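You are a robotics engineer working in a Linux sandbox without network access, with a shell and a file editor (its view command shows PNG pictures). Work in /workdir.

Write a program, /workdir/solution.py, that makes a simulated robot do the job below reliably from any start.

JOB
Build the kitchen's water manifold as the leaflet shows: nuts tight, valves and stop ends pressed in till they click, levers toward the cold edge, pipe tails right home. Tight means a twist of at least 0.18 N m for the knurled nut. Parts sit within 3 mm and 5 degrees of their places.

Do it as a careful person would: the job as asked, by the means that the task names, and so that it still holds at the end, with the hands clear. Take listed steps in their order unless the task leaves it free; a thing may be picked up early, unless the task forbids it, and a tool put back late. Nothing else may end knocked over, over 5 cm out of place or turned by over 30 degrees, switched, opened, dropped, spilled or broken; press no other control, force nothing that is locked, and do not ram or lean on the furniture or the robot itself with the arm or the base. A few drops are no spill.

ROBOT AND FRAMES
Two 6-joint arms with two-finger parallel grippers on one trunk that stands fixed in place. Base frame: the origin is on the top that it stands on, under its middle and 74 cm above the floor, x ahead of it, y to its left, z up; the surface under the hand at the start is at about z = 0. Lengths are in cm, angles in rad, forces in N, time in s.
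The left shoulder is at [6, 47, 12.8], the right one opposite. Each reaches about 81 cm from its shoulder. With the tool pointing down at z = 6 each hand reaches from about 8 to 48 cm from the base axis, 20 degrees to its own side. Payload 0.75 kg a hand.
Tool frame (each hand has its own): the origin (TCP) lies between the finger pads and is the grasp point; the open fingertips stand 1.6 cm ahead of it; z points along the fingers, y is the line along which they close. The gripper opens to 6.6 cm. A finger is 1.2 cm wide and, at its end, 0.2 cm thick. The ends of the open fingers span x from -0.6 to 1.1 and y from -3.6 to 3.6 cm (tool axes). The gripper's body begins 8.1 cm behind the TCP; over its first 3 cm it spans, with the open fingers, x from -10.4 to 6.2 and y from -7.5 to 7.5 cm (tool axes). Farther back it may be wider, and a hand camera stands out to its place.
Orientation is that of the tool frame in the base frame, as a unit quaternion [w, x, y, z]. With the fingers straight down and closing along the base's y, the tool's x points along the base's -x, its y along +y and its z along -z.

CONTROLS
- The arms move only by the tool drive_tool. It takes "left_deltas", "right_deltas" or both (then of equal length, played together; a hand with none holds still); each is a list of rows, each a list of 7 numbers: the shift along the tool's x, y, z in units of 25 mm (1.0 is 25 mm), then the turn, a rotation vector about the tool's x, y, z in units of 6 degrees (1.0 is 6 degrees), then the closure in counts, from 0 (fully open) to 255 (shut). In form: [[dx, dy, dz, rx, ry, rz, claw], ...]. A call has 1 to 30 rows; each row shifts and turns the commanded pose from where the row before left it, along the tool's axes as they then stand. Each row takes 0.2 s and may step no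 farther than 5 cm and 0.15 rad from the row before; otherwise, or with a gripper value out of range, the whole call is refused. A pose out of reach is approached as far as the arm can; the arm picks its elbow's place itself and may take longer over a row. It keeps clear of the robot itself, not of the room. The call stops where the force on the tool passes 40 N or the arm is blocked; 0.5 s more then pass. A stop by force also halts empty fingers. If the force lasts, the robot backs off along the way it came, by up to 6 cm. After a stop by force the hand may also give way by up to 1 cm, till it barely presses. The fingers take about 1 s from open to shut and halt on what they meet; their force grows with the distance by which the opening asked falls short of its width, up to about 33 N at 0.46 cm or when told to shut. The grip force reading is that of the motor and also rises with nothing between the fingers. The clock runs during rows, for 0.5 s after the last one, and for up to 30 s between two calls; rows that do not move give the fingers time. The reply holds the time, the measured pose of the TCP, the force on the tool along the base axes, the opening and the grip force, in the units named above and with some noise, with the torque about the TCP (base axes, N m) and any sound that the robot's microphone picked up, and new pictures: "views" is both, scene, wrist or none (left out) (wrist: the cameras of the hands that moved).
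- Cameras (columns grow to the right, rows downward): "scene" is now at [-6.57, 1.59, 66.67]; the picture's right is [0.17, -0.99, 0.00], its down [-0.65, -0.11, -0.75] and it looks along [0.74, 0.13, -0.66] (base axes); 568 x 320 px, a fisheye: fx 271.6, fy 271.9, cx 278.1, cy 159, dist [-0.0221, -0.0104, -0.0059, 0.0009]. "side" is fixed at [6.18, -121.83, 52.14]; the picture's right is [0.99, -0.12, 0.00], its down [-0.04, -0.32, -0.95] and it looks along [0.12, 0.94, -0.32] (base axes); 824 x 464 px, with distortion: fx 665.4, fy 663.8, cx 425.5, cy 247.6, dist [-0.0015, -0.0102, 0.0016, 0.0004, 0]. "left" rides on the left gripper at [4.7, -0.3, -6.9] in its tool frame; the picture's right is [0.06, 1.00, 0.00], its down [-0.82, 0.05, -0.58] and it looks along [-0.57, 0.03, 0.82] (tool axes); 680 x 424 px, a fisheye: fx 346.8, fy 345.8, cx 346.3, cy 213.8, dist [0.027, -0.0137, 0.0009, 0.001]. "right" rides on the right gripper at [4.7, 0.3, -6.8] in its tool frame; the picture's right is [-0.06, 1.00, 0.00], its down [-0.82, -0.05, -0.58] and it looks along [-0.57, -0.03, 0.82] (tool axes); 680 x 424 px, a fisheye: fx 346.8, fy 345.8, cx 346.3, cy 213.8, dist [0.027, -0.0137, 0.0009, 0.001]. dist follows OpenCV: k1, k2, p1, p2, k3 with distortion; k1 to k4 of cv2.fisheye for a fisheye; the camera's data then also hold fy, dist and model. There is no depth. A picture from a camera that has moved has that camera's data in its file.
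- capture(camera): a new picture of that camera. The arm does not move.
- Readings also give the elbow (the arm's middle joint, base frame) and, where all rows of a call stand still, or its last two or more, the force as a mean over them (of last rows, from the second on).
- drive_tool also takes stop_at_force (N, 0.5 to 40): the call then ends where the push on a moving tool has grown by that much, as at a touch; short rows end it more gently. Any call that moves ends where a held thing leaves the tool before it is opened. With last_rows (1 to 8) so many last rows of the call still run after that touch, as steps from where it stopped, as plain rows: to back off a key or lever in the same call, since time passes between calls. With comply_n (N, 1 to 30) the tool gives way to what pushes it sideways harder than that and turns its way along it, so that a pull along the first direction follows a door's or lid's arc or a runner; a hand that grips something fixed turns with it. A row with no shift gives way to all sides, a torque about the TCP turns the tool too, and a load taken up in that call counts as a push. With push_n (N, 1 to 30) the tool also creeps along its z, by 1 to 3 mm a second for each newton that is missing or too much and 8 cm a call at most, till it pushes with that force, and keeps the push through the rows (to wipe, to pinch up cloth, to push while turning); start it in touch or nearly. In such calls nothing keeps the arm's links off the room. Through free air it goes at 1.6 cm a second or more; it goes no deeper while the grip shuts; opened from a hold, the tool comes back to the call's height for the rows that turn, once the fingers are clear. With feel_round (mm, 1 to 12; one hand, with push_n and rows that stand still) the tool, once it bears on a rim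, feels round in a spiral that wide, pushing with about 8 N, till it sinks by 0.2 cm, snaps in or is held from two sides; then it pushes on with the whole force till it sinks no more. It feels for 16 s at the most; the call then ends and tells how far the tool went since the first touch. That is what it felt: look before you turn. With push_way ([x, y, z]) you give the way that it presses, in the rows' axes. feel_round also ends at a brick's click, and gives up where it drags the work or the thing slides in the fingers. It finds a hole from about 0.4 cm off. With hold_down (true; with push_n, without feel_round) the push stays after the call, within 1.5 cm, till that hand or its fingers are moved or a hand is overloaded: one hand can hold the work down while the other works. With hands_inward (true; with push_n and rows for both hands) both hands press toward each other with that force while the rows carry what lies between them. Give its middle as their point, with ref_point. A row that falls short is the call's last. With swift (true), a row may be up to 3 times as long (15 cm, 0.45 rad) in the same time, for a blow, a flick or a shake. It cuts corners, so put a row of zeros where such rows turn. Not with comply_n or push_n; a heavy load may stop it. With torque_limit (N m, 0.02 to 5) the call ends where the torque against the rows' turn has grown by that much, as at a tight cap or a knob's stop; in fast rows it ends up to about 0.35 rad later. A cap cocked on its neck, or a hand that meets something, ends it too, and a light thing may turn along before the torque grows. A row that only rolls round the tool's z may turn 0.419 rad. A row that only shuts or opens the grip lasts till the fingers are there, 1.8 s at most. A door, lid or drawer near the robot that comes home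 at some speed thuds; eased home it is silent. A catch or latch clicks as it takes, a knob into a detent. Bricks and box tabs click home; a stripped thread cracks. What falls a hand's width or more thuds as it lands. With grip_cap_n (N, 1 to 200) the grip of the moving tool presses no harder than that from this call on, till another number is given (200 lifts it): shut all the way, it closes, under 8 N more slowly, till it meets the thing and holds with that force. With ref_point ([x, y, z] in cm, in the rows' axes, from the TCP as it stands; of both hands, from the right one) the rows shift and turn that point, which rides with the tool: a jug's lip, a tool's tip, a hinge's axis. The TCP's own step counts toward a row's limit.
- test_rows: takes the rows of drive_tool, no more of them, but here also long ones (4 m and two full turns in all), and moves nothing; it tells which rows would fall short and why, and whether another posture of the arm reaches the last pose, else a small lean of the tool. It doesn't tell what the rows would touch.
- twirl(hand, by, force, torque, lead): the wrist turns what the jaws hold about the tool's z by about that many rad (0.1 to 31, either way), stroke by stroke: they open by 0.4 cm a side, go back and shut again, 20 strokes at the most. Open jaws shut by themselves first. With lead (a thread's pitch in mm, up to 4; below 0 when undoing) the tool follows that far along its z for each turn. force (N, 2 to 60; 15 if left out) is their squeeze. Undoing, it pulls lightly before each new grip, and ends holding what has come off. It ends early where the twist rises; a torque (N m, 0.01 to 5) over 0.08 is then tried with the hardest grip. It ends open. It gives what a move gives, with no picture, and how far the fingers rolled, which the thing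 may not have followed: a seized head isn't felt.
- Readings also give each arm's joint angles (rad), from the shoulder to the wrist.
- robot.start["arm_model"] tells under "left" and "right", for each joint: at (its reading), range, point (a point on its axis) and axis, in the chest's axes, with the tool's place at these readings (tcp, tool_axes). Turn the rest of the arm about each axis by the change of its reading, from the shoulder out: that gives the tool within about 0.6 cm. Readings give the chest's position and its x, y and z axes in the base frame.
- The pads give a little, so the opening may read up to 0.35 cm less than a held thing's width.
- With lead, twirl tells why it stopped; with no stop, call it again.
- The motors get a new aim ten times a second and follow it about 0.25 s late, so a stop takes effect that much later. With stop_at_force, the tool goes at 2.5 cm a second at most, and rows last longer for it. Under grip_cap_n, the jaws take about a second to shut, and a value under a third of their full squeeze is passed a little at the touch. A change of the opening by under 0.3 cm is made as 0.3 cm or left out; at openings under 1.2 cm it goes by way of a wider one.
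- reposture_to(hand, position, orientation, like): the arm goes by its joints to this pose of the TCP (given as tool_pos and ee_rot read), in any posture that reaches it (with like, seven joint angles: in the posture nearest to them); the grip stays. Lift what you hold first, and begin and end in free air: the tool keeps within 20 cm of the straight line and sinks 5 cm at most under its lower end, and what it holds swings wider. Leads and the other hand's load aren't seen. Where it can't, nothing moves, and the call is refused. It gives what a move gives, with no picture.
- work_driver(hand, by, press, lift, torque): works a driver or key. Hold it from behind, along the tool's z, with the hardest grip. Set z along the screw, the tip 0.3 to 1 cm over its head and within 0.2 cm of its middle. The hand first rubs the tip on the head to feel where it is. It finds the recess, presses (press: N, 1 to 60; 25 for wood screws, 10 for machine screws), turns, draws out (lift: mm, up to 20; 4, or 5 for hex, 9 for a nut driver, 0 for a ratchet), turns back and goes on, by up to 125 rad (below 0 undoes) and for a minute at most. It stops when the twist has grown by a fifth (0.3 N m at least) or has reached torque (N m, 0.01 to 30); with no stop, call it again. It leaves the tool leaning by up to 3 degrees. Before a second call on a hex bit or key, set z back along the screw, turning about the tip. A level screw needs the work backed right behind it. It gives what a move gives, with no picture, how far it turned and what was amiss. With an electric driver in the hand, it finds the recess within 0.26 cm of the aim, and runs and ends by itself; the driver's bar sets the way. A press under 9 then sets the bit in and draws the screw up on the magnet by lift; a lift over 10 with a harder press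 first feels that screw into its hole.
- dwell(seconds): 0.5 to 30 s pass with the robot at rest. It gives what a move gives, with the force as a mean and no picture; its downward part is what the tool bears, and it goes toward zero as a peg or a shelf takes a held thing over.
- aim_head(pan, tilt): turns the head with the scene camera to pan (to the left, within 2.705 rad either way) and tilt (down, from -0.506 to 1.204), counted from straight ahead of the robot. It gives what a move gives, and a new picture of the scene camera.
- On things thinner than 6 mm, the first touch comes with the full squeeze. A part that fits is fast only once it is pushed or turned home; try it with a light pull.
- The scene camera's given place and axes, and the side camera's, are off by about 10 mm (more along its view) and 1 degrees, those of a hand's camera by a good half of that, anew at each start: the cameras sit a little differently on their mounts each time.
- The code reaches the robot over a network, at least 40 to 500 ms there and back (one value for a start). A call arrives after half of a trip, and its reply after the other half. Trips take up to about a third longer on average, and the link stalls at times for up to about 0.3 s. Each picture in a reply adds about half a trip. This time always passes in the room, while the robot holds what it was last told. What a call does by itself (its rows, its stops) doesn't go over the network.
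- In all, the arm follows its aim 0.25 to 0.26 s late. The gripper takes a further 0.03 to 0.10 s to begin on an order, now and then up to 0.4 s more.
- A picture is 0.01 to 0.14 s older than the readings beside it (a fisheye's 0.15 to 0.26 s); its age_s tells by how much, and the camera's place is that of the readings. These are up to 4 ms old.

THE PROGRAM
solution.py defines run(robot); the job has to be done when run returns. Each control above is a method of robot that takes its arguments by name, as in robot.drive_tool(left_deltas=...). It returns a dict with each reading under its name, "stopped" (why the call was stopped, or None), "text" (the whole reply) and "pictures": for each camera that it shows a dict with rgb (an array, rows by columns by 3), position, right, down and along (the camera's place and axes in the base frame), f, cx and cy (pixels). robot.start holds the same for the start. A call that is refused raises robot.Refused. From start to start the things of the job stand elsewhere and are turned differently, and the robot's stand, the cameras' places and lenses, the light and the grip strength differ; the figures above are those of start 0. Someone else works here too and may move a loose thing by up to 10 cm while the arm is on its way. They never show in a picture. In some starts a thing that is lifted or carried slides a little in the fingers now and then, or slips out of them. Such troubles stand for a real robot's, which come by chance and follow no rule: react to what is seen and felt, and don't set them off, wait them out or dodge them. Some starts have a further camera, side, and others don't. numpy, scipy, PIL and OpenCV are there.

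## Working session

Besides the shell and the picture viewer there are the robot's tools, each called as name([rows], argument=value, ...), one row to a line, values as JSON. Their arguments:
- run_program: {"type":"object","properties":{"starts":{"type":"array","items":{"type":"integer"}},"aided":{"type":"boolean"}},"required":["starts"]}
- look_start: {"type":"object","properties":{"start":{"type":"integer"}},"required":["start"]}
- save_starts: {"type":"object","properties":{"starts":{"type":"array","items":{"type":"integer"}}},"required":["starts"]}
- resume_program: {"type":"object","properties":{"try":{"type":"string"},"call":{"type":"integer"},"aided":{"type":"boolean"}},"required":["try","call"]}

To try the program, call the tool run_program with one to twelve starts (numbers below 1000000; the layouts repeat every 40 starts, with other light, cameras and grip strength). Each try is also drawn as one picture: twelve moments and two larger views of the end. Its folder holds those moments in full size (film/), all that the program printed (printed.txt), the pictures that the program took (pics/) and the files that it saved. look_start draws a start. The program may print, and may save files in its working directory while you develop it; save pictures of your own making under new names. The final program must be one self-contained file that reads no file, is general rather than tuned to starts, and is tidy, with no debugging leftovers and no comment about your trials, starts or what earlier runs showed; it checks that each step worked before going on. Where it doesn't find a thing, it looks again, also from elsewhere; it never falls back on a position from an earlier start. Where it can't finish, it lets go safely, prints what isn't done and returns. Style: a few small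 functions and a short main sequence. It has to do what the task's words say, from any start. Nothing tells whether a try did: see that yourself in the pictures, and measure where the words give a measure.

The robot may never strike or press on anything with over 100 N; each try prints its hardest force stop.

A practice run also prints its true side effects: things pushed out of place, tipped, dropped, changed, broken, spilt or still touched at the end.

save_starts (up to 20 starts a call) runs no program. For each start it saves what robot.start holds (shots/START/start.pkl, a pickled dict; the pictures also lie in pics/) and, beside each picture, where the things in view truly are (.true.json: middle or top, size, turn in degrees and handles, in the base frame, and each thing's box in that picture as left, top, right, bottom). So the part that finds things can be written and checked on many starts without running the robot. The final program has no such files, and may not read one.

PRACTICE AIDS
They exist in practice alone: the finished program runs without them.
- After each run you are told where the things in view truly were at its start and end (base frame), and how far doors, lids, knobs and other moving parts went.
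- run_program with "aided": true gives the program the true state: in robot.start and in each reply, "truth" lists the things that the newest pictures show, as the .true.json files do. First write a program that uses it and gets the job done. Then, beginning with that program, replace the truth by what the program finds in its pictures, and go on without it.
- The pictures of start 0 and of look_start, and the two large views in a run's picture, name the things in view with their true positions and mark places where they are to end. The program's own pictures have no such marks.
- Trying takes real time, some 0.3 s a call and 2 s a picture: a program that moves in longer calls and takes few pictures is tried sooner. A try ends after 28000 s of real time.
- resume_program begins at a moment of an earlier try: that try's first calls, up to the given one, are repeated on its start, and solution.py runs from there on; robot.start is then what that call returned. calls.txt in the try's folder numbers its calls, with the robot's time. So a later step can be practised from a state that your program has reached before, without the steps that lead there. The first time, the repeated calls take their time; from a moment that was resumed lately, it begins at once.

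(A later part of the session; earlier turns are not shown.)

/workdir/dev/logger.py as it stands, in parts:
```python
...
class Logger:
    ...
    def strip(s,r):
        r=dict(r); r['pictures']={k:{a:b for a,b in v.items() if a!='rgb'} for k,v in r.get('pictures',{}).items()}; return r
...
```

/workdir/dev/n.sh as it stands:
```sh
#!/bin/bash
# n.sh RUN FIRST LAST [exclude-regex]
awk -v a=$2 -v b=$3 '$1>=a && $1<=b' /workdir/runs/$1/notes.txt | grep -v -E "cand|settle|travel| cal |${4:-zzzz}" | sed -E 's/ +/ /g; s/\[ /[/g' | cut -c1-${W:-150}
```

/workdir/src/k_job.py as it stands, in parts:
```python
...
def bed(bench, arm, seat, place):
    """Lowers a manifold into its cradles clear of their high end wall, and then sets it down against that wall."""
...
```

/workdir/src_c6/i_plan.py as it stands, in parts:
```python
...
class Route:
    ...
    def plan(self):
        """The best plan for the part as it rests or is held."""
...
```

run_program(starts=[41,42,43,44,45,46,48,50,57,69])

```text
start 41: the program ran to its end; ended at 1693 s after 607 calls; force stops 0; side effects: none; picture: runs/027_start41/film.png
truly, at the start (base frame, cm): manifold wall plate middle [24.9, 11.1, 2.7], turned -171.0 degrees; hot manifold middle [27.5, 40.1, 3.4], turned -90.0 degrees; cold manifold middle [21.3, 50.5, 3.2], turned 83.0 degrees; pipe tail middle [26.0, -27.0, 4.3], turned 178.0 degrees; pipe tail middle [25.8, -32.4, 4.3], turned 178.0 degrees; pipe tail middle [32.8, -11.0, 4.3], turned 178.0 degrees; pipe tail middle [32.7, -16.4, 4.3], turned 178.0 degrees; pipe tail middle [32.5, -21.8, 4.3], turned 178.0 degrees; pipe tail middle [32.4, -27.2, 4.3], turned 178.0 degrees; bridge clamp middle [34.7, 53.7, 1.1], turned -96.0 degrees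; bridge clamp middle [41.7, 49.4, 1.1], turned 120.0 degrees; red stem valve middle [19.5, -10.6, 4.2], turned -92.0 degrees; red stem valve middle [19.3, -16.0, 4.2], turned -92.0 degrees; red stem valve middle [19.2, -21.4, 4.2], turned -92.0 degrees; stop end middle [19.6, -26.8, 2.7], turned 178.0 degrees; blue stem valve middle [22.5, -39.6, 1.1], turned -62.0 degrees
truly, at the end (base frame, cm): manifold wall plate middle [24.9, 11.1, 2.7], turned -171.0 degrees; hot manifold middle [26.2, 7.2, 4.4], turned -171.0 degrees; cold manifold middle [25.8, 15.3, 3.6], turned -171.0 degrees; pipe tail middle [26.0, -27.0, 4.3], turned 178.0 degrees; pipe tail middle [25.8, -32.4, 4.3], turned 178.0 degrees; pipe tail middle [32.8, -11.0, 4.3], turned 178.0 degrees; pipe tail middle [32.7, -16.4, 4.3], turned 178.0 degrees; pipe tail middle [32.5, -21.8, 4.3], turned 178.0 degrees; pipe tail middle [32.4, -27.2, 4.3], turned 178.0 degrees; bridge clamp middle [34.7, 53.7, 1.1], turned -96.0 degrees; bridge clamp middle [41.7, 49.4, 1.1], turned 120.0 degrees; red stem valve middle [19.5, -10.6, 4.2], turned -92.0 degrees; red stem valve middle [19.3, -16.0, 4.2], turned -92.0 degrees; red stem valve middle [19.2, -21.4, 4.2], turned -92.0 degrees; stop end middle [19.6, -26.8, 2.7], turned 178.0 degrees; blue stem valve middle [22.5, -39.6, 1.1], turned -62.0 degrees
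Trying again: the cold manifold has slid in the fingers
Trying again: the hot manifold is not home
Trying again: the hot manifold is not home
Trying again: the hot manifold is not home
Trying again: the hot manifold is not home
Trying again: the hot manifold is not home
Trying again: the hot manifold is not home
Trying again: the hot manifold is not home
Trying again: the hot manifold is not home
Trying again: the hot manifold is not home
Not fitted: hot manifold, clamp, clamp, nut, nut, red valve, red valve, red valve, blue valve, blue valve, blue valve, stop end, stop end, pipe, pipe, pipe, pipe, pipe, pipe
calls 607 cpu 382

start 42: the program ran to its end; ended at 3261 s after 1421 calls; force stops 0; side effects: none; picture: runs/027_start42/film.png
truly, at the start (base frame, cm): manifold wall plate middle [22.6, 9.5, 2.7], turned 175.0 degrees; hot manifold middle [27.5, 40.1, 3.4], turned -90.0 degrees; cold manifold middle [20.7, 40.1, 3.4], turned -90.0 degrees; pipe tail middle [26.5, -27.9, 4.3], turned 180.0 degrees; pipe tail middle [26.5, -33.3, 4.3], turned 180.0 degrees; pipe tail middle [32.9, -11.7, 4.3], turned 180.0 degrees; pipe tail middle [32.9, -17.1, 4.3], turned 180.0 degrees; pipe tail middle [32.9, -22.5, 4.3], turned 180.0 degrees; pipe tail middle [32.9, -27.9, 4.3], turned 180.0 degrees; bridge clamp middle [33.7, 30.3, 1.1], turned 74.0 degrees; bridge clamp middle [39.9, 46.1, 1.5], turned -90.0 degrees; red stem valve middle [16.9, -3.9, 1.1], turned -128.0 degrees; red stem valve middle [19.5, -17.1, 4.2], turned -90.0 degrees; red stem valve middle [19.5, -22.5, 4.2], turned -90.0 degrees; stop end middle [20.1, -27.9, 2.7], turned 180.0 degrees; blue stem valve middle [14.8, -34.1, 1.3], turned -26.0 degrees
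truly, at the end (base frame, cm): manifold wall plate middle [21.1, 7.9, 2.7], turned -179.0 degrees; hot manifold middle [22.8, 3.9, 3.6], turned -179.0 degrees; cold manifold middle [22.6, 11.9, 3.5], turned -179.0 degrees; pipe tail middle [27.0, -28.0, 4.3], turned -179.0 degrees; pipe tail middle [27.1, -33.4, 4.3], turned -179.0 degrees; pipe tail middle [33.1, -11.7, 4.3], turned -179.0 degrees; pipe tail middle [33.2, -17.1, 4.3], turned -179.0 degrees; pipe tail middle [33.3, -22.5, 4.3], turned -179.0 degrees; pipe tail middle [33.4, -27.9, 4.3], turned -179.0 degrees; bridge clamp middle [10.2, 7.6, 3.8], turned 90.0 degrees; bridge clamp middle [31.8, 8.1, 3.8], turned 92.0 degrees; red stem valve middle [18.8, 4.3, 7.4], turned 180.0 degrees; red stem valve middle [28.3, 4.6, 7.3], turned -178.0 degrees; red stem valve middle [23.5, 4.5, 7.3], turned -178.0 degrees; stop end middle [13.8, 11.8, 5.8], turned -29.0 degrees; blue stem valve middle [18.6, 12.4, 7.5], turned -168.0 degrees
Trying again: the clamp has slid in the fingers
Trying again: the clamp has slid in the fingers
Trying again: the clamp has slid in the fingers
Trying again: the blue valve is not square
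Trying again: the blue valve has slid in the fingers
Trying again: the blue valve has slid in the fingers
Trying again: the blue valve is not square
Trying again: the fingers missed the blue valve
Trying again: the plate is not where it was
Trying again: no stop end is to be had
Trying again: no stop end is to be had
Trying again: no stop end is to be had
Trying again: no stop end is to be had
Trying again: no stop end is to be had
Trying again: no stop end is to be had
Trying again: no stop end is to be had
Trying again: no stop end is to be had
Trying again: no stop end is to be had
Not fitted: stop end, pipe, pipe, pipe, pipe, pipe, pipe
calls 1421 cpu 403

start 43: the program ran to its end; ended at 1488 s after 605 calls; force stops 0; side effects: none; picture: runs/027_start43/film.png
truly, at the start (base frame, cm): manifold wall plate middle [33.4, 3.8, 2.7], turned -86.0 degrees; hot manifold middle [32.5, 35.1, 3.4], turned -90.0 degrees; cold manifold middle [25.7, 35.1, 3.4], turned -90.0 degrees; pipe tail middle [31.5, -32.9, 4.3], turned 180.0 degrees; pipe tail middle [31.5, -38.3, 4.3], turned 180.0 degrees; pipe tail middle [37.9, -16.7, 4.3], turned 180.0 degrees; pipe tail middle [37.9, -22.1, 4.3], turned 180.0 degrees; pipe tail middle [37.9, -27.5, 4.3], turned 180.0 degrees; pipe tail middle [37.9, -32.9, 4.3], turned 180.0 degrees; bridge clamp middle [39.5, 41.1, 1.5], turned -90.0 degrees; bridge clamp middle [46.2, 42.1, 1.5], turned -112.0 degrees; red stem valve middle [24.5, -16.7, 4.2], turned -90.0 degrees; red stem valve middle [24.5, -22.1, 4.2], turned -90.0 degrees; red stem valve middle [24.5, -27.5, 4.2], turned -90.0 degrees; stop end middle [25.1, -32.9, 2.7], turned 180.0 degrees; blue stem valve middle [22.8, -47.3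, 1.1], turned -92.0 degrees
truly, at the end (base frame, cm): manifold wall plate middle [33.4, 3.8, 2.7], turned -86.0 degrees; hot manifold middle [37.4, 3.9, 4.4], turned -87.0 degrees; cold manifold middle [25.7, 35.1, 3.4], turned -90.0 degrees; pipe tail middle [31.5, -32.9, 4.3], turned 180.0 degrees; pipe tail middle [31.5, -38.3, 4.3], turned 180.0 degrees; pipe tail middle [37.9, -16.7, 4.3], turned 180.0 degrees; pipe tail middle [37.9, -22.1, 4.3], turned 180.0 degrees; pipe tail middle [37.9, -27.5, 4.3], turned 180.0 degrees; pipe tail middle [37.9, -32.9, 4.3], turned 180.0 degrees; bridge clamp middle [39.5, 41.1, 1.5], turned -90.0 degrees; bridge clamp middle [46.2, 42.1, 1.5], turned -112.0 degrees; red stem valve middle [24.5, -16.7, 4.2], turned -90.0 degrees; red stem valve middle [24.5, -22.1, 4.2], turned -90.0 degrees; red stem valve middle [24.5, -27.5, 4.2], turned -90.0 degrees; stop end middle [25.1, -32.9, 2.7], turned 180.0 degrees; blue stem valve middle [22.8, -47.3, 1.1], turned -92.0 degrees
Trying again: the hot manifold does not go in
Trying again: the hot manifold is not home
Trying again: the hot manifold is not home
Trying again: the hot manifold is not home
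Trying again: the hot manifold is not home
Trying again: the hot manifold is not home
Trying again: the hot manifold is not home
Trying again: the hot manifold is not home
Trying again: no hot manifold is to be had
Not fitted: hot manifold, cold manifold, clamp, clamp, nut, nut, red valve, red valve, red valve, blue valve, blue valve, blue valve, stop end, stop end, pipe, pipe, pipe, pipe, pipe, pipe
calls 605 cpu 365

start 44: the program ran to its end; ended at 1638 s after 646 calls; force stops 0; side effects: none; picture: runs/027_start44/film.png
truly, at the start (base frame, cm): manifold wall plate middle [20.1, -1.0, 2.7], turned -1.0 degrees; hot manifold middle [27.2, 40.1, 3.3], turned 82.0 degrees; cold manifold middle [21.1, 37.4, 3.4], turned -88.0 degrees; pipe tail middle [26.5, -32.9, 4.3], turned 180.0 degrees; pipe tail middle [26.5, -38.3, 4.3], turned 180.0 degrees; pipe tail middle [32.9, -16.7, 4.3], turned 180.0 degrees; pipe tail middle [32.9, -22.1, 4.3], turned 180.0 degrees; pipe tail middle [32.9, -27.5, 4.3], turned 180.0 degrees; pipe tail middle [32.9, -32.9, 4.3], turned 180.0 degrees; bridge clamp middle [34.5, 41.1, 1.5], turned -90.0 degrees; bridge clamp middle [42.1, 46.4, 1.1], turned -93.0 degrees; red stem valve middle [19.5, -16.7, 4.2], turned -90.0 degrees; red stem valve middle [19.5, -22.1, 4.2], turned -90.0 degrees; red stem valve middle [19.5, -27.5, 4.2], turned -90.0 degrees; stop end middle [20.1, -32.9, 2.7], turned 180.0 degrees; blue stem valve middle [19.6, -43.4, 1.1], turned 60.0 degrees
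truly, at the end (base frame, cm): manifold wall plate middle [20.1, -1.0, 2.7], turned -1.0 degrees; hot manifold middle [18.0, 8.5, 3.3], turned -150.0 degrees; cold manifold middle [23.0, 6.8, 3.0], turned -149.0 degrees; pipe tail middle [26.5, -32.9, 4.3], turned 180.0 degrees; pipe tail middle [26.5, -38.3, 4.3], turned 180.0 degrees; pipe tail middle [32.9, -16.7, 4.3], turned 180.0 degrees; pipe tail middle [32.9, -22.1, 4.3], turned 180.0 degrees; pipe tail middle [32.9, -27.5, 4.3], turned 180.0 degrees; pipe tail middle [32.9, -32.9, 4.3], turned 180.0 degrees; bridge clamp middle [34.5, 41.1, 1.5], turned -90.0 degrees; bridge clamp middle [42.1, 46.4, 1.1], turned -93.0 degrees; red stem valve middle [19.5, -16.7, 4.2], turned -90.0 degrees; red stem valve middle [19.5, -22.1, 4.2], turned -90.0 degrees; red stem valve middle [19.5, -27.5, 4.2], turned -90.0 degrees; stop end middle [20.1, -32.9, 2.7], turned 180.0 degrees; blue stem valve middle [19.6, -43.4, 1.1], turned 60.0 degrees
Trying again: the hot manifold is not home
Trying again: the hot manifold is not home
Trying again: the hot manifold is not home
Trying again: the hot manifold is not home
Trying again: the hot manifold is not home
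Trying again: the hot manifold is not home
Trying again: the hot manifold is not home
Trying again: the hot manifold has slid in the fingers
Trying again: the cold manifold has slid in the fingers
Not fitted: hot manifold, cold manifold, clamp, clamp, nut, nut, red valve, red valve, red valve, blue valve, blue valve, blue valve, stop end, stop end, pipe, pipe, pipe, pipe, pipe, pipe
calls 646 cpu 398

start 45: the program ran to its end; ended at 3120 s after 1667 calls; force stops 0; side effects: none; picture: runs/027_start45/film.png
truly, at the start (base frame, cm): manifold wall plate middle [22.9, 4.5, 2.7], turned -19.0 degrees; hot manifold middle [32.2, 34.5, 3.4], turned 91.0 degrees; cold manifold middle [24.8, 40.7, 3.3], turned -82.0 degrees; pipe tail middle [31.5, -32.9, 4.3], turned 180.0 degrees; pipe tail middle [31.5, -38.3, 4.3], turned 180.0 degrees; pipe tail middle [37.9, -16.7, 4.3], turned 180.0 degrees; pipe tail middle [37.9, -22.1, 4.3], turned 180.0 degrees; pipe tail middle [37.9, -27.5, 4.3], turned 180.0 degrees; pipe tail middle [37.9, -32.9, 4.3], turned 180.0 degrees; bridge clamp middle [39.5, 41.1, 1.5], turned -90.0 degrees; bridge clamp middle [44.9, 41.1, 1.5], turned -90.0 degrees; red stem valve middle [24.5, -16.7, 4.2], turned -90.0 degrees; red stem valve middle [24.5, -22.1, 4.2], turned -90.0 degrees; red stem valve middle [24.5, -27.5, 4.2], turned -90.0 degrees; stop end middle [25.1, -32.9, 2.7], turned 180.0 degrees; blue stem valve middle [26.2, -44.2, 1.4], turned 79.0 degrees
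truly, at the end (base frame, cm): manifold wall plate middle [22.9, 4.6, 2.7], turned -19.0 degrees; hot manifold middle [22.7, 8.8, 3.6], turned -19.0 degrees; cold manifold middle [20.1, 1.3, 3.5], turned -19.0 degrees; pipe tail middle [14.9, 3.1, 11.8], turned -119.0 degrees; pipe tail middle [22.0, 9.1, 11.8], turned -106.0 degrees; pipe tail middle [24.0, -0.1, 11.8], turned -159.0 degrees; pipe tail middle [19.4, 1.6, 11.8], turned -146.0 degrees; pipe tail middle [26.5, 7.4, 11.8], turned -143.0 degrees; pipe tail middle [17.4, 10.6, 11.8], turned -142.0 degrees; bridge clamp middle [33.2, 0.9, 3.8], turned -109.0 degrees; bridge clamp middle [12.8, 8.1, 3.8], turned -110.0 degrees; red stem valve middle [17.3, 10.1, 7.3], turned -19.0 degrees; red stem valve middle [21.8, 8.6, 7.3], turned -19.0 degrees; red stem valve middle [26.3, 7.0, 7.3], turned -20.0 degrees; stop end middle [31.0, 5.9, 5.8], turned 13.0 degrees; blue stem valve middle [24.0, -0.6, 7.3], turned 4.0 degrees
Trying again: the hot manifold does not go in
Trying again: the hot manifold does not go in
Trying again: the cold manifold does not go in
Trying again: the cold manifold does not go in
Trying again: the cold manifold does not go in
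Trying again: the cold manifold does not go in
Trying again: the blue valve does not go in
The manifold is built.
calls 1667 cpu 226

start 46: the program ran to its end; ended at 1240 s after 447 calls; force stops 0; side effects: none; picture: runs/027_start46/film.png
truly, at the start (base frame, cm): manifold wall plate middle [28.6, 7.0, 2.7], turned 7.0 degrees; hot manifold middle [32.5, 35.1, 3.4], turned -90.0 degrees; cold manifold middle [25.7, 35.1, 3.4], turned -90.0 degrees; pipe tail middle [31.5, -32.9, 4.3], turned 180.0 degrees; pipe tail middle [31.5, -38.3, 4.3], turned 180.0 degrees; pipe tail middle [37.9, -16.7, 4.3], turned 180.0 degrees; pipe tail middle [37.9, -22.1, 4.3], turned 180.0 degrees; pipe tail middle [37.9, -27.5, 4.3], turned 180.0 degrees; pipe tail middle [37.9, -32.9, 4.3], turned 180.0 degrees; bridge clamp middle [39.5, 41.1, 1.5], turned -90.0 degrees; bridge clamp middle [47.2, 49.4, 0.7], turned 113.0 degrees; red stem valve middle [24.5, -16.7, 4.2], turned -90.0 degrees; red stem valve middle [24.5, -22.1, 4.2], turned -90.0 degrees; red stem valve middle [24.5, -27.5, 4.2], turned -90.0 degrees; stop end middle [25.1, -32.9, 2.7], turned 180.0 degrees; blue stem valve middle [21.9, -45.4, 1.1], turned -94.0 degrees
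truly, at the end (base frame, cm): manifold wall plate middle [28.6, 7.0, 2.7], turned 7.0 degrees; hot manifold middle [24.0, 8.2, 2.1], turned -89.0 degrees; cold manifold middle [18.8, 7.7, 5.1], turned 14.0 degrees; pipe tail middle [31.5, -32.9, 4.3], turned 180.0 degrees; pipe tail middle [31.5, -38.3, 4.3], turned 180.0 degrees; pipe tail middle [37.9, -16.7, 4.3], turned 180.0 degrees; pipe tail middle [37.9, -22.1, 4.3], turned 180.0 degrees; pipe tail middle [37.9, -27.5, 4.3], turned 180.0 degrees; pipe tail middle [37.9, -32.9, 4.3], turned 180.0 degrees; bridge clamp middle [39.5, 41.1, 1.5], turned -90.0 degrees; bridge clamp middle [47.2, 49.4, 0.7], turned 113.0 degrees; red stem valve middle [24.5, -16.7, 4.2], turned -90.0 degrees; red stem valve middle [24.5, -22.1, 4.2], turned -90.0 degrees; red stem valve middle [24.5, -27.5, 4.2], turned -90.0 degrees; stop end middle [25.1, -32.9, 2.7], turned 180.0 degrees; blue stem valve middle [21.9, -45.4, 1.1], turned -94.0 degrees
Trying again: the hot manifold is not home
Trying again: the hot manifold is not home
Trying again: the hot manifold is not home
Trying again: the hot manifold is not in its seat
Trying again: the hot manifold has slid in the fingers
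Trying again: the hot manifold has slid in the fingers
Trying again: the hot manifold has slid in the fingers
Trying again: no hot manifold is to be had
Trying again: the cold manifold has slid in the fingers
Not fitted: hot manifold, cold manifold, clamp, clamp, nut, nut, red valve, red valve, red valve, blue valve, blue valve, blue valve, stop end, stop end, pipe, pipe, pipe, pipe, pipe, pipe
calls 447 cpu 288

start 48: the program ran to its end; ended at 1701 s after 562 calls; force stops 0; side effects: none; picture: runs/027_start48/film.png
truly, at the start (base frame, cm): manifold wall plate middle [27.0, 8.0, 2.7], turned -90.0 degrees; hot manifold middle [27.5, 40.1, 3.4], turned -90.0 degrees; cold manifold middle [20.7, 40.1, 3.4], turned -90.0 degrees; pipe tail middle [26.5, -27.9, 4.3], turned 180.0 degrees; pipe tail middle [26.5, -33.3, 4.3], turned 180.0 degrees; pipe tail middle [32.9, -11.7, 4.3], turned 180.0 degrees; pipe tail middle [32.9, -17.1, 4.3], turned 180.0 degrees; pipe tail middle [32.9, -22.5, 4.3], turned 180.0 degrees; pipe tail middle [32.9, -27.9, 4.3], turned 180.0 degrees; bridge clamp middle [33.2, 44.5, 1.5], turned -75.0 degrees; bridge clamp middle [42.1, 54.9, 0.7], turned 127.0 degrees; red stem valve middle [15.1, -3.0, 1.1], turned -176.0 degrees; red stem valve middle [19.5, -17.1, 4.2], turned -90.0 degrees; red stem valve middle [19.5, -22.5, 4.2], turned -90.0 degrees; stop end middle [20.1, -27.9, 2.7], turned 180.0 degrees; blue stem valve middle [18.8, -38.0, 1.3], turned 90.0 degrees
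truly, at the end (base frame, cm): manifold wall plate middle [27.0, 8.0, 2.7], turned -90.0 degrees; hot manifold middle [30.9, 7.3, 4.4], turned -92.0 degrees; cold manifold middle [20.7, 40.1, 3.4], turned -90.0 degrees; pipe tail middle [26.5, -27.9, 4.3], turned 180.0 degrees; pipe tail middle [26.5, -33.3, 4.3], turned 180.0 degrees; pipe tail middle [32.9, -11.7, 4.3], turned 180.0 degrees; pipe tail middle [32.9, -17.1, 4.3], turned 180.0 degrees; pipe tail middle [32.9, -22.5, 4.3], turned 180.0 degrees; pipe tail middle [32.9, -27.9, 4.3], turned 180.0 degrees; bridge clamp middle [33.2, 44.5, 1.5], turned -75.0 degrees; bridge clamp middle [42.1, 54.9, 0.7], turned 127.0 degrees; red stem valve middle [15.1, -3.0, 1.1], turned -176.0 degrees; red stem valve middle [19.5, -17.1, 4.2], turned -90.0 degrees; red stem valve middle [19.5, -22.5, 4.2], turned -90.0 degrees; stop end middle [20.1, -27.9, 2.7], turned 180.0 degrees; blue stem valve middle [18.8, -38.0, 1.3], turned 90.0 degrees
Trying again: the hot manifold is not home
Trying again: the hot manifold is not home
Trying again: the hot manifold is not home
Trying again: the hot manifold is not home
Trying again: the hot manifold is not home
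Trying again: the hot manifold is not home
Trying again: the hot manifold is not home
Trying again: the hot manifold is not home
Trying again: the hot manifold is not home
Not fitted: hot manifold, cold manifold, clamp, clamp, nut, nut, red valve, red valve, red valve, blue valve, blue valve, blue valve, stop end, stop end, pipe, pipe, pipe, pipe, pipe, pipe
calls 562 cpu 375

start 50: the program ran to its end; ended at 1658 s after 592 calls; force stops 0; side effects: none; picture: runs/027_start50/film.png
truly, at the start (base frame, cm): manifold wall plate middle [28.4, -1.7, 2.7], turned -96.0 degrees; hot manifold middle [33.3, 32.1, 3.4], turned -78.0 degrees; cold manifold middle [25.7, 30.2, 3.4], turned -90.0 degrees; pipe tail middle [31.3, -37.4, 4.3], turned 179.0 degrees; pipe tail middle [31.2, -42.8, 4.3], turned 179.0 degrees; pipe tail middle [38.0, -21.2, 4.3], turned 179.0 degrees; pipe tail middle [37.9, -26.6, 4.3], turned 179.0 degrees; pipe tail middle [37.8, -32.0, 4.3], turned 179.0 degrees; pipe tail middle [37.7, -37.4, 4.3], turned 179.0 degrees; bridge clamp middle [45.6, 45.1, 1.1], turned 8.0 degrees; bridge clamp middle [44.9, 36.1, 1.5], turned -90.0 degrees; red stem valve middle [24.6, -21.1, 4.2], turned -91.0 degrees; red stem valve middle [24.5, -26.5, 4.2], turned -91.0 degrees; red stem valve middle [24.4, -31.9, 4.2], turned -91.0 degrees; stop end middle [24.9, -37.3, 2.7], turned 179.0 degrees; blue stem valve middle [19.2, -45.9, 1.4], turned -161.0 degrees
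truly, at the end (base frame, cm): manifold wall plate middle [28.4, -1.7, 2.7], turned -96.0 degrees; hot manifold middle [32.5, -0.4, 3.6], turned -96.0 degrees; cold manifold middle [24.3, -1.1, 4.4], turned -96.0 degrees; pipe tail middle [31.3, -37.4, 4.3], turned 179.0 degrees; pipe tail middle [31.2, -42.8, 4.3], turned 179.0 degrees; pipe tail middle [38.0, -21.2, 4.3], turned 179.0 degrees; pipe tail middle [37.9, -26.6, 4.3], turned 179.0 degrees; pipe tail middle [37.8, -32.0, 4.3], turned 179.0 degrees; pipe tail middle [37.7, -37.4, 4.3], turned 179.0 degrees; bridge clamp middle [45.6, 45.1, 1.1], turned 8.0 degrees; bridge clamp middle [44.9, 36.1, 1.5], turned -90.0 degrees; red stem valve middle [24.6, -21.1, 4.2], turned -91.0 degrees; red stem valve middle [24.5, -26.5, 4.2], turned -91.0 degrees; red stem valve middle [24.4, -31.9, 4.2], turned -91.0 degrees; stop end middle [24.9, -37.3, 2.7], turned 179.0 degrees; blue stem valve middle [19.2, -45.9, 1.4], turned -161.0 degrees
Trying again: the cold manifold is not home
Trying again: the cold manifold is not home
Trying again: the cold manifold is not home
Trying again: the cold manifold is not home
Trying again: the cold manifold is not home
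Trying again: the cold manifold is not home
Trying again: the cold manifold is not home
Trying again: the cold manifold is not home
Trying again: the cold manifold is not home
Not fitted: cold manifold, clamp, clamp, nut, nut, red valve, red valve, red valve, blue valve, blue valve, blue valve, stop end, stop end, pipe, pipe, pipe, pipe, pipe, pipe
calls 592 cpu 351

start 57: the program ran to its end; ended at 1546 s after 565 calls; force stops 0; side effects: none; picture: runs/027_start57/film.png
truly, at the start (base frame, cm): manifold wall plate middle [31.0, -5.5, 2.7], turned -84.0 degrees; hot manifold middle [32.5, 25.1, 3.4], turned -90.0 degrees; cold manifold middle [25.7, 25.1, 3.4], turned -90.0 degrees; pipe tail middle [31.5, -42.9, 4.3], turned 180.0 degrees; pipe tail middle [31.5, -48.3, 4.3], turned 180.0 degrees; pipe tail middle [37.9, -26.7, 4.3], turned 180.0 degrees; pipe tail middle [37.9, -32.1, 4.3], turned 180.0 degrees; pipe tail middle [37.9, -37.5, 4.3], turned 180.0 degrees; pipe tail middle [37.9, -42.9, 4.3], turned 180.0 degrees; bridge clamp middle [42.2, 27.7, 1.5], turned -20.0 degrees; bridge clamp middle [48.3, 37.1, 1.1], turned -161.0 degrees; red stem valve middle [24.5, -26.7, 4.2], turned -90.0 degrees; red stem valve middle [24.5, -32.1, 4.2], turned -90.0 degrees; red stem valve middle [24.5, -37.5, 4.2], turned -90.0 degrees; stop end middle [25.1, -42.9, 2.7], turned 180.0 degrees; blue stem valve middle [20.6, -52.1, 1.3], turned -10.0 degrees
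truly, at the end (base frame, cm): manifold wall plate middle [31.0, -5.5, 2.7], turned -84.0 degrees; hot manifold middle [34.7, -3.8, 4.1], turned -85.0 degrees; cold manifold middle [25.7, 25.1, 3.4], turned -90.0 degrees; pipe tail middle [31.5, -42.9, 4.3], turned 180.0 degrees; pipe tail middle [31.5, -48.3, 4.3], turned 180.0 degrees; pipe tail middle [37.9, -26.7, 4.3], turned 180.0 degrees; pipe tail middle [37.9, -32.1, 4.3], turned 180.0 degrees; pipe tail middle [37.9, -37.5, 4.3], turned 180.0 degrees; pipe tail middle [37.9, -42.9, 4.3], turned 180.0 degrees; bridge clamp middle [42.2, 27.7, 1.5], turned -20.0 degrees; bridge clamp middle [48.3, 37.1, 1.1], turned -161.0 degrees; red stem valve middle [24.5, -26.7, 4.2], turned -90.0 degrees; red stem valve middle [24.5, -32.1, 4.2], turned -90.0 degrees; red stem valve middle [24.5, -37.5, 4.2], turned -90.0 degrees; stop end middle [25.1, -42.9, 2.7], turned 180.0 degrees; blue stem valve middle [20.6, -52.1, 1.3], turned -10.0 degrees
Trying again: the hot manifold is not home
Trying again: the hot manifold is not home
Trying again: the hot manifold is not home
Trying again: the hot manifold is not home
Trying again: the hot manifold is not home
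Trying again: the hot manifold is not home
Trying again: the hot manifold is not home
Trying again: the hot manifold is not home
Trying again: the hot manifold is not home
Not fitted: hot manifold, cold manifold, clamp, clamp, nut, nut, red valve, red valve, red valve, blue valve, blue valve, blue valve, stop end, stop end, pipe, pipe, pipe, pipe, pipe, pipe
calls 565 cpu 379

start 69: the program ran to its end; ended at 2291 s after 1262 calls; force stops 0; side effects: none; picture: runs/027_start69/film.png
truly, at the start (base frame, cm): manifold wall plate middle [33.0, -1.8, 2.7], turned -80.0 degrees; hot manifold middle [32.3, 31.8, 3.4], turned -91.0 degrees; cold manifold middle [23.0, 42.4, 3.2], turned -69.0 degrees; pipe tail middle [31.5, -37.9, 4.3], turned 180.0 degrees; pipe tail middle [31.5, -43.3, 4.3], turned 180.0 degrees; pipe tail middle [37.9, -21.7, 4.3], turned 180.0 degrees; pipe tail middle [37.9, -27.1, 4.3], turned 180.0 degrees; pipe tail middle [37.9, -32.5, 4.3], turned 180.0 degrees; pipe tail middle [37.9, -37.9, 4.3], turned 180.0 degrees; bridge clamp middle [38.3, 41.4, 1.1], turned 100.0 degrees; bridge clamp middle [50.1, 41.4, 0.7], turned -82.0 degrees; red stem valve middle [24.5, -21.7, 4.2], turned -90.0 degrees; red stem valve middle [24.5, -27.1, 4.2], turned -90.0 degrees; red stem valve middle [24.5, -32.5, 4.2], turned -90.0 degrees; stop end middle [25.1, -37.9, 2.7], turned 180.0 degrees; blue stem valve middle [27.5, -51.2, 1.1], turned -67.0 degrees
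truly, at the end (base frame, cm): manifold wall plate middle [32.9, -1.8, 2.7], turned -80.0 degrees; hot manifold middle [36.6, 0.4, 3.6], turned -80.0 degrees; cold manifold middle [28.7, -0.9, 3.5], turned -80.0 degrees; pipe tail middle [37.3, -3.5, 11.8], turned 63.0 degrees; pipe tail middle [36.5, 1.1, 11.8], turned 93.0 degrees; pipe tail middle [28.6, -0.2, 11.8], turned -160.0 degrees; pipe tail middle [27.7, 4.6, 11.8], turned -146.0 degrees; pipe tail middle [35.6, 5.8, 11.8], turned -134.0 degrees; pipe tail middle [29.5, -4.8, 11.8], turned -139.0 degrees; bridge clamp middle [31.1, 8.8, 3.8], turned -169.0 degrees; bridge clamp middle [34.9, -12.4, 3.8], turned -170.0 degrees; red stem valve middle [35.1, 5.8, 7.3], turned -80.0 degrees; red stem valve middle [35.9, 1.1, 7.3], turned -78.0 degrees; red stem valve middle [36.8, -3.7, 7.3], turned -79.0 degrees; stop end middle [30.3, -9.6, 5.8], turned -123.0 degrees; blue stem valve middle [28.9, -5.0, 7.3], turned -80.0 degrees
Trying again: the red valve is not home
Trying again: the stop end does not go in
The manifold is built.
calls 1262 cpu 200
```

```bash
cd /workdir
W=125 dev/n.sh 027_start48 60 150 "spot|gripped|locate" | head -50
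```

```text
68 held 0.86 247 [-0.22 -0.36 0.28 -0.06 -0.07 -0.05]
70 held 0.87 257 [-0.17 -0. 0.15 0.02 0. -0.01]
74 lower 0.0 [-0.04 -0.41 -0.03 -0.02 -0. 1.76] [-1.6 1.7 -1.8] 
75 lower 0.0 [-0.04 -0.41 -0.03 0.02 0.05 1.49] [0.6 -0.5 -1.6] 
76 lower 0.0 [-0.03 -0.41 -0.04 0.02 0.05 1.37] [-0.8 -1.4 -1.1] 
77 lower 0.0 [-0.04 -0.41 -0.04 -0.01 0.03 1.22] [0.7 -2.6 -1.3] 
78 lower 0.0 [-0.05 -0.42 -0.04 -0.06 0.03 1. ] [-0.4 -0.3 -1.4] 
79 lower 0.0 [-0.06 -0.42 -0.05 -0.14 0.01 0.73] [0.8 -2.7 -0.9] 
80 lower 0.0 [-0.05 -0.42 -0.05 -0.13 0.01 0.68] [-0.8 0.3 0.6] 
81 lower 4.0 [-0.06 -0.42 -0.05 -0.13 0.02 0.63] [0.1 -1.4 -1.1] 
82 lower 8.0 [-0.06 -0.42 -0.05 -0.27 -0.06 0.36] [2.2 -4.8 -0.2] 
83 lower 8.0 [-0.05 -0.26 -0.05 -0.29 -0.06 0.33] [2.4 -4.2 -0.3] 
86 lower 0.0 [0.35 -0.87 0.37 0.24 0.03 1.21] [-1.2 2.3 -1. ] 
87 lower 4.0 [0.35 -0.87 0.37 0.28 0.01 1.18] [1.2 -2.2 -0.4] 
88 lower 8.0 [0.36 -0.86 0.54 0.22 -0.02 1.06] [-0.3 -0.6 -2.1] 
89 lower 8.0 [0.35 -0.87 0.54 0.2 -0.04 1.02] [0.2 1.4 -2.5] 
93 RESULT hot manifold 0 4.0 0.91 219 [-0.4 -2.49 0.3 0.23 -0.02 0.82]
93 MISHAP the hot manifold is not home
93 checkpoint 0 t=310 cpu=62
130 SURVEY missing {}
130 checkpoint 0 t=401 cpu=99
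130 plan hot manifold 0.09 left lean 0.84 [30.21 7.79 1.48] False
143 lower 0.0 [0.2 -0.13 -0.07 0.01 -0.02 0.73] [4.2 -6.4 12.8] 
144 lower 4.0 [0.2 -0.13 -0.07 0. -0.02 0.73] [-1.5 1.8 6. ] 
145 lower 8.0 [0.2 -0.13 -0.07 0. -0.02 0.73] [3.3 -5.6 12.5] 
149 RESULT hot manifold 0 4.0 0.91 223 [-0.81 -2.99 0.01 0.2 -0.06 0.83]
149 MISHAP the hot manifold is not home
149 checkpoint 0 t=468 cpu=100
```

```bash
cd /workdir; cat > dev/pokes.py <<'E'
import sys,re
for run in sys.argv[1:]:
    cur=[];plan='';low=''
    for l in open(f'/workdir/runs/{run}/notes.txt'):
        l=re.sub(r' +',' ',l).replace('[ ','[')
        t=l.split()
        if len(t)<2: continue
        if t[1]=='plan': plan=' '.join(t[2:]).split('[')[0].split(); plan=plan[0][:4]+' '+plan[-3][0]+' %2.0f'%float(plan[-1]); n=0
        if t[1]=='held': n+=1
        if t[1]=='lower': low='h%s F%s'%(l.split(']')[0].split()[-1],l.split(']')[1].split()[-1])+' snap'*('snap' in l)
        if t[1]=='poke': cur.append(l.strip())
        elif t[1]=='STOP' and cur: cur[-1]+=' STOP'
        elif t[1]=='RESULT' and t[2] not in('hot','cold','clamp','nut'):
            r=l.split('[')[1].strip(' ]\n').split()
            print(t[0],plan,'n%d'%(n-1),low,'|',' '.join(cur[-1].split()[2:]).replace('False','-').replace('True','CLICK') if cur else '','| yaw',r[2],'z',r[5])
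            cur=[]
E
python3 dev/pokes.py 027_start69 027_start45 | cut -c1-130
```

```text
517 red r 16 n1 h0.53 F6.6 | 22.0 [-0.07 -0.06 0.04] [-4.9 -7.8 12.3] CLICK held | yaw -0.16 z 0.11
577 red r  9 n3 h0.57 F5.7 | 25.0 [-0.22 -0.19 0.47] [0. -0.9 18.4] - held | yaw -0.26 z 0.61
597 red r  9 n3 h-0.46 F4.4 | 34.0 [-0. -0.28 0.38] [-1.9 -3.3 27. ] - | yaw -1.38 z 0.43
614 red r  9 n3 h-0.45 F14.1 | 34.0 [-0.08 -0.13 0.33] [2.9 2.9 28.9] - | yaw -1.08 z 0.37
669 red r  9 n-1 h0.09 F9.9 | 16.0 [-0.08 -0.07 -0.02] [-5.6 -7.4 12.2] CLICK held | yaw 1.12 z 0.13
711 blue r  1 n2 h0.5 F7.4 | 22.0 [0.16 0.03 -0.03] [-5.5 -12.9 14.9] CLICK held | yaw 0.52 z 0.1
756 red r  0 n2 h0.6 F11.7 | 22.0 [0.03 0.03 0.1 ] [7.9 12.5 22.1] CLICK held | yaw -0.72 z 0.2
785 blue r  0 n1 h0.59 F9.9 | 25.0 [0.02 0.02 0.38] [4.1 9.3 18.8] - held | yaw -1.09 z 0.12
833 blue l  8 n1 h0.54 F15.8 | 25.0 [-0.15 0.23 0.42] [-3.2 8.2 15.5] - held | yaw 0.71 z 0.68
848 blue l  8 n1 h-0.44 F9.5 | 19.0 [-0.06 0.13 0.06] [3.7 -5. 20.6] CLICK | yaw 1.41 z 0.22
883 stop r  0 n1 h0.23 F8.6 | 25.0 [-0.02 -0.02 0.17] [-0.8 -1. 18.5] - held | yaw 1.04 z 0.22
899 stop r  0 n1 h-0.2 F9.3 | 25.0 [0.01 -0.14 0.06] [4.1 7.3 27.7] CLICK | yaw 1.05 z 0.03
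1018 stop r  3 n2 h0.39 F7.3 | 25.0 [-0.11 0.04 0.31] [-1.6 -2.8 20.1] - held | yaw 2.74 z 0.46
1034 stop r  3 n2 h-0.15 F10.4 | 22.0 [-0.05 -0.01 0.07] [1.9 0.2 25. ] CLICK | yaw 2.53 z 0.09
1062 pipe r 17 n1 h0.05 F8. | 25.0 [-0.06 -0.14 -0.11] [5. 10.7 22.6] - held | yaw 6. z -0.22
1092 pipe r  9 n1 h0.29 F10.6 | 25.0 [0.04 -0.03 0.14] [2.8 6.7 22.5] - held | yaw -3.19 z 0.19
1123 pipe r  8 n1 h0.07 F7.5 | 25.0 [-0. -0.08 -0.03] [1.8 2.1 20.8] - held | yaw -1.57 z -0.04
1155 pipe r  0 n1 h0.24 F4. | 25.0 [-0.1 -0.05 0.17] [0.7 -0.7 21. ] - held | yaw 2.74 z 0.24
1188 pipe r  0 n1 h0.07 F12.3 | 25.0 [-0.04 -0.07 -0.02] [4.1 7.2 25.3] - held | yaw -3.23 z 0.01
1255 pipe r  0 n5 h0.1 F3.9 | 25.0 [0.03 -0.04 0.05] [1.9 2.7 23. ] - held | yaw 0.26 z -0.03
947 red r  8 n1 h0.46 F16.5 | 25.0 [-0.03 -0.08 0.05] [-2.4 -13. 15. ] CLICK held | yaw 0.28 z 0.16
988 red r  8 n2 h0.58 F13.7 | 25.0 [-0.11 0. 0.06] [1.2 6.1 24.8] CLICK held | yaw 0.85 z 0.22
1047 red r  9 n4 h0.61 F7.1 | 22.0 [-0.02 -0.06 0.12] [5.1 11.8 25.5] CLICK held | yaw -0.48 z 0.18
1125 blue r  1 n5 h0.62 F14.5 | 25.0 [0.13 -0.35 0.45] [-0.9 -0.9 18.9] - held | yaw 0.67 z 0.69
1145 blue r  1 n5 h-0.56 F3.7 | 34.0 [-0.03 -0.1 0.53] [-0.9 -0.5 27.2] - | yaw -0.1 z 0.47
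1163 blue r  1 n5 h-0.56 F4.4 | 31.0 [-0.18 -0.07 0.24] [0.2 2.7 25.4] CLICK | yaw -0.52 z 0.24
1301 blue r  2 n2 h0.55 F9.7 | 25.0 [0.14 -0.07 0.49] [-0.9 0.1 18. ] - held | yaw 3.1 z 0.51
1320 blue r  2 n2 h-0.57 F7.1 | 28.0 [-0.1 -0.06 0.17] [-0.4 3.6 17.8] CLICK | yaw 1.12 z 0.08
1369 blue l  0 n1 h0.64 F9.8 | 25.0 [0.01 0.07 0.49] [1.4 -5. 18.2] - held | yaw 2.76 z 0.72
1385 blue l  0 n1 h-0.4 F10.6 | 25.0 [0.03 0.08 -0.01] [1.9 -4.7 24.7] CLICK | yaw 0.56 z 0.33
1417 stop r  8 n1 h0.09 F19.8 | 16.0 [-0.06 0.01 -0.03] [4.3 9.3 24.7] CLICK held | yaw 0.27 z 0.05
1453 stop r  1 n1 h0.15 F7.1 | 22.0 [-0.01 0.05 -0.01] [2.2 5.8 24.8] CLICK held | yaw -0.14 z 0.03
1484 pipe r 16 n1 h0.13 F9.7 | 25.0 [-0.16 -0.1 -0.09] [0.9 -1.3 18.4] - held | yaw -1.18 z 0.09
1514 pipe r 16 n1 h0.11 F5.1 | 25.0 [-0.03 0.05 -0.31] [-0.2 2.6 21.8] - held | yaw -2.35 z -0.07
1549 pipe r 16 n1 h0.2 F0.3 | 25.0 [-0.12 0. -0.07] [-0.6 -6.1 17.5] - held | yaw 0.07 z -0.03
1580 pipe r  0 n1 h0.17 F2. | 25.0 [-0.14 0.15 -0.03] [1.2 5.3 23.7] - held | yaw -1.9 z 0.09
1611 pipe r  0 n1 h0.12 F-1.4 | 25.0 [-0.1 0.14 0.06] [-0.7 -2.4 19.8] - held | yaw -3.44 z 0.05
1660 pipe r  0 n2 h0.1 F-2.1 | 25.0 [-0.01 0.03 0.02] [3. 8.7 23. ] - held | yaw 0.13 z -0.07
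```

```bash
cd /workdir; ls; wc -l src/*.py
```

```text
dev
out
pics
runs
shots
solution.py
src
src_c4
src_c5
src_c6
src_old
start0
   73 src/a_geom.py
  119 src/b_shapes.py
   83 src/c_parts.py
  190 src/d_sight.py
  192 src/e_arm.py
   88 src/f_calib.py
   80 src/g_kinds.py
  196 src/h_bench.py
  100 src/i_plan.py
  246 src/j_moves.py
  206 src/k_job.py
    2 src/z_main.py
 1575 total
```

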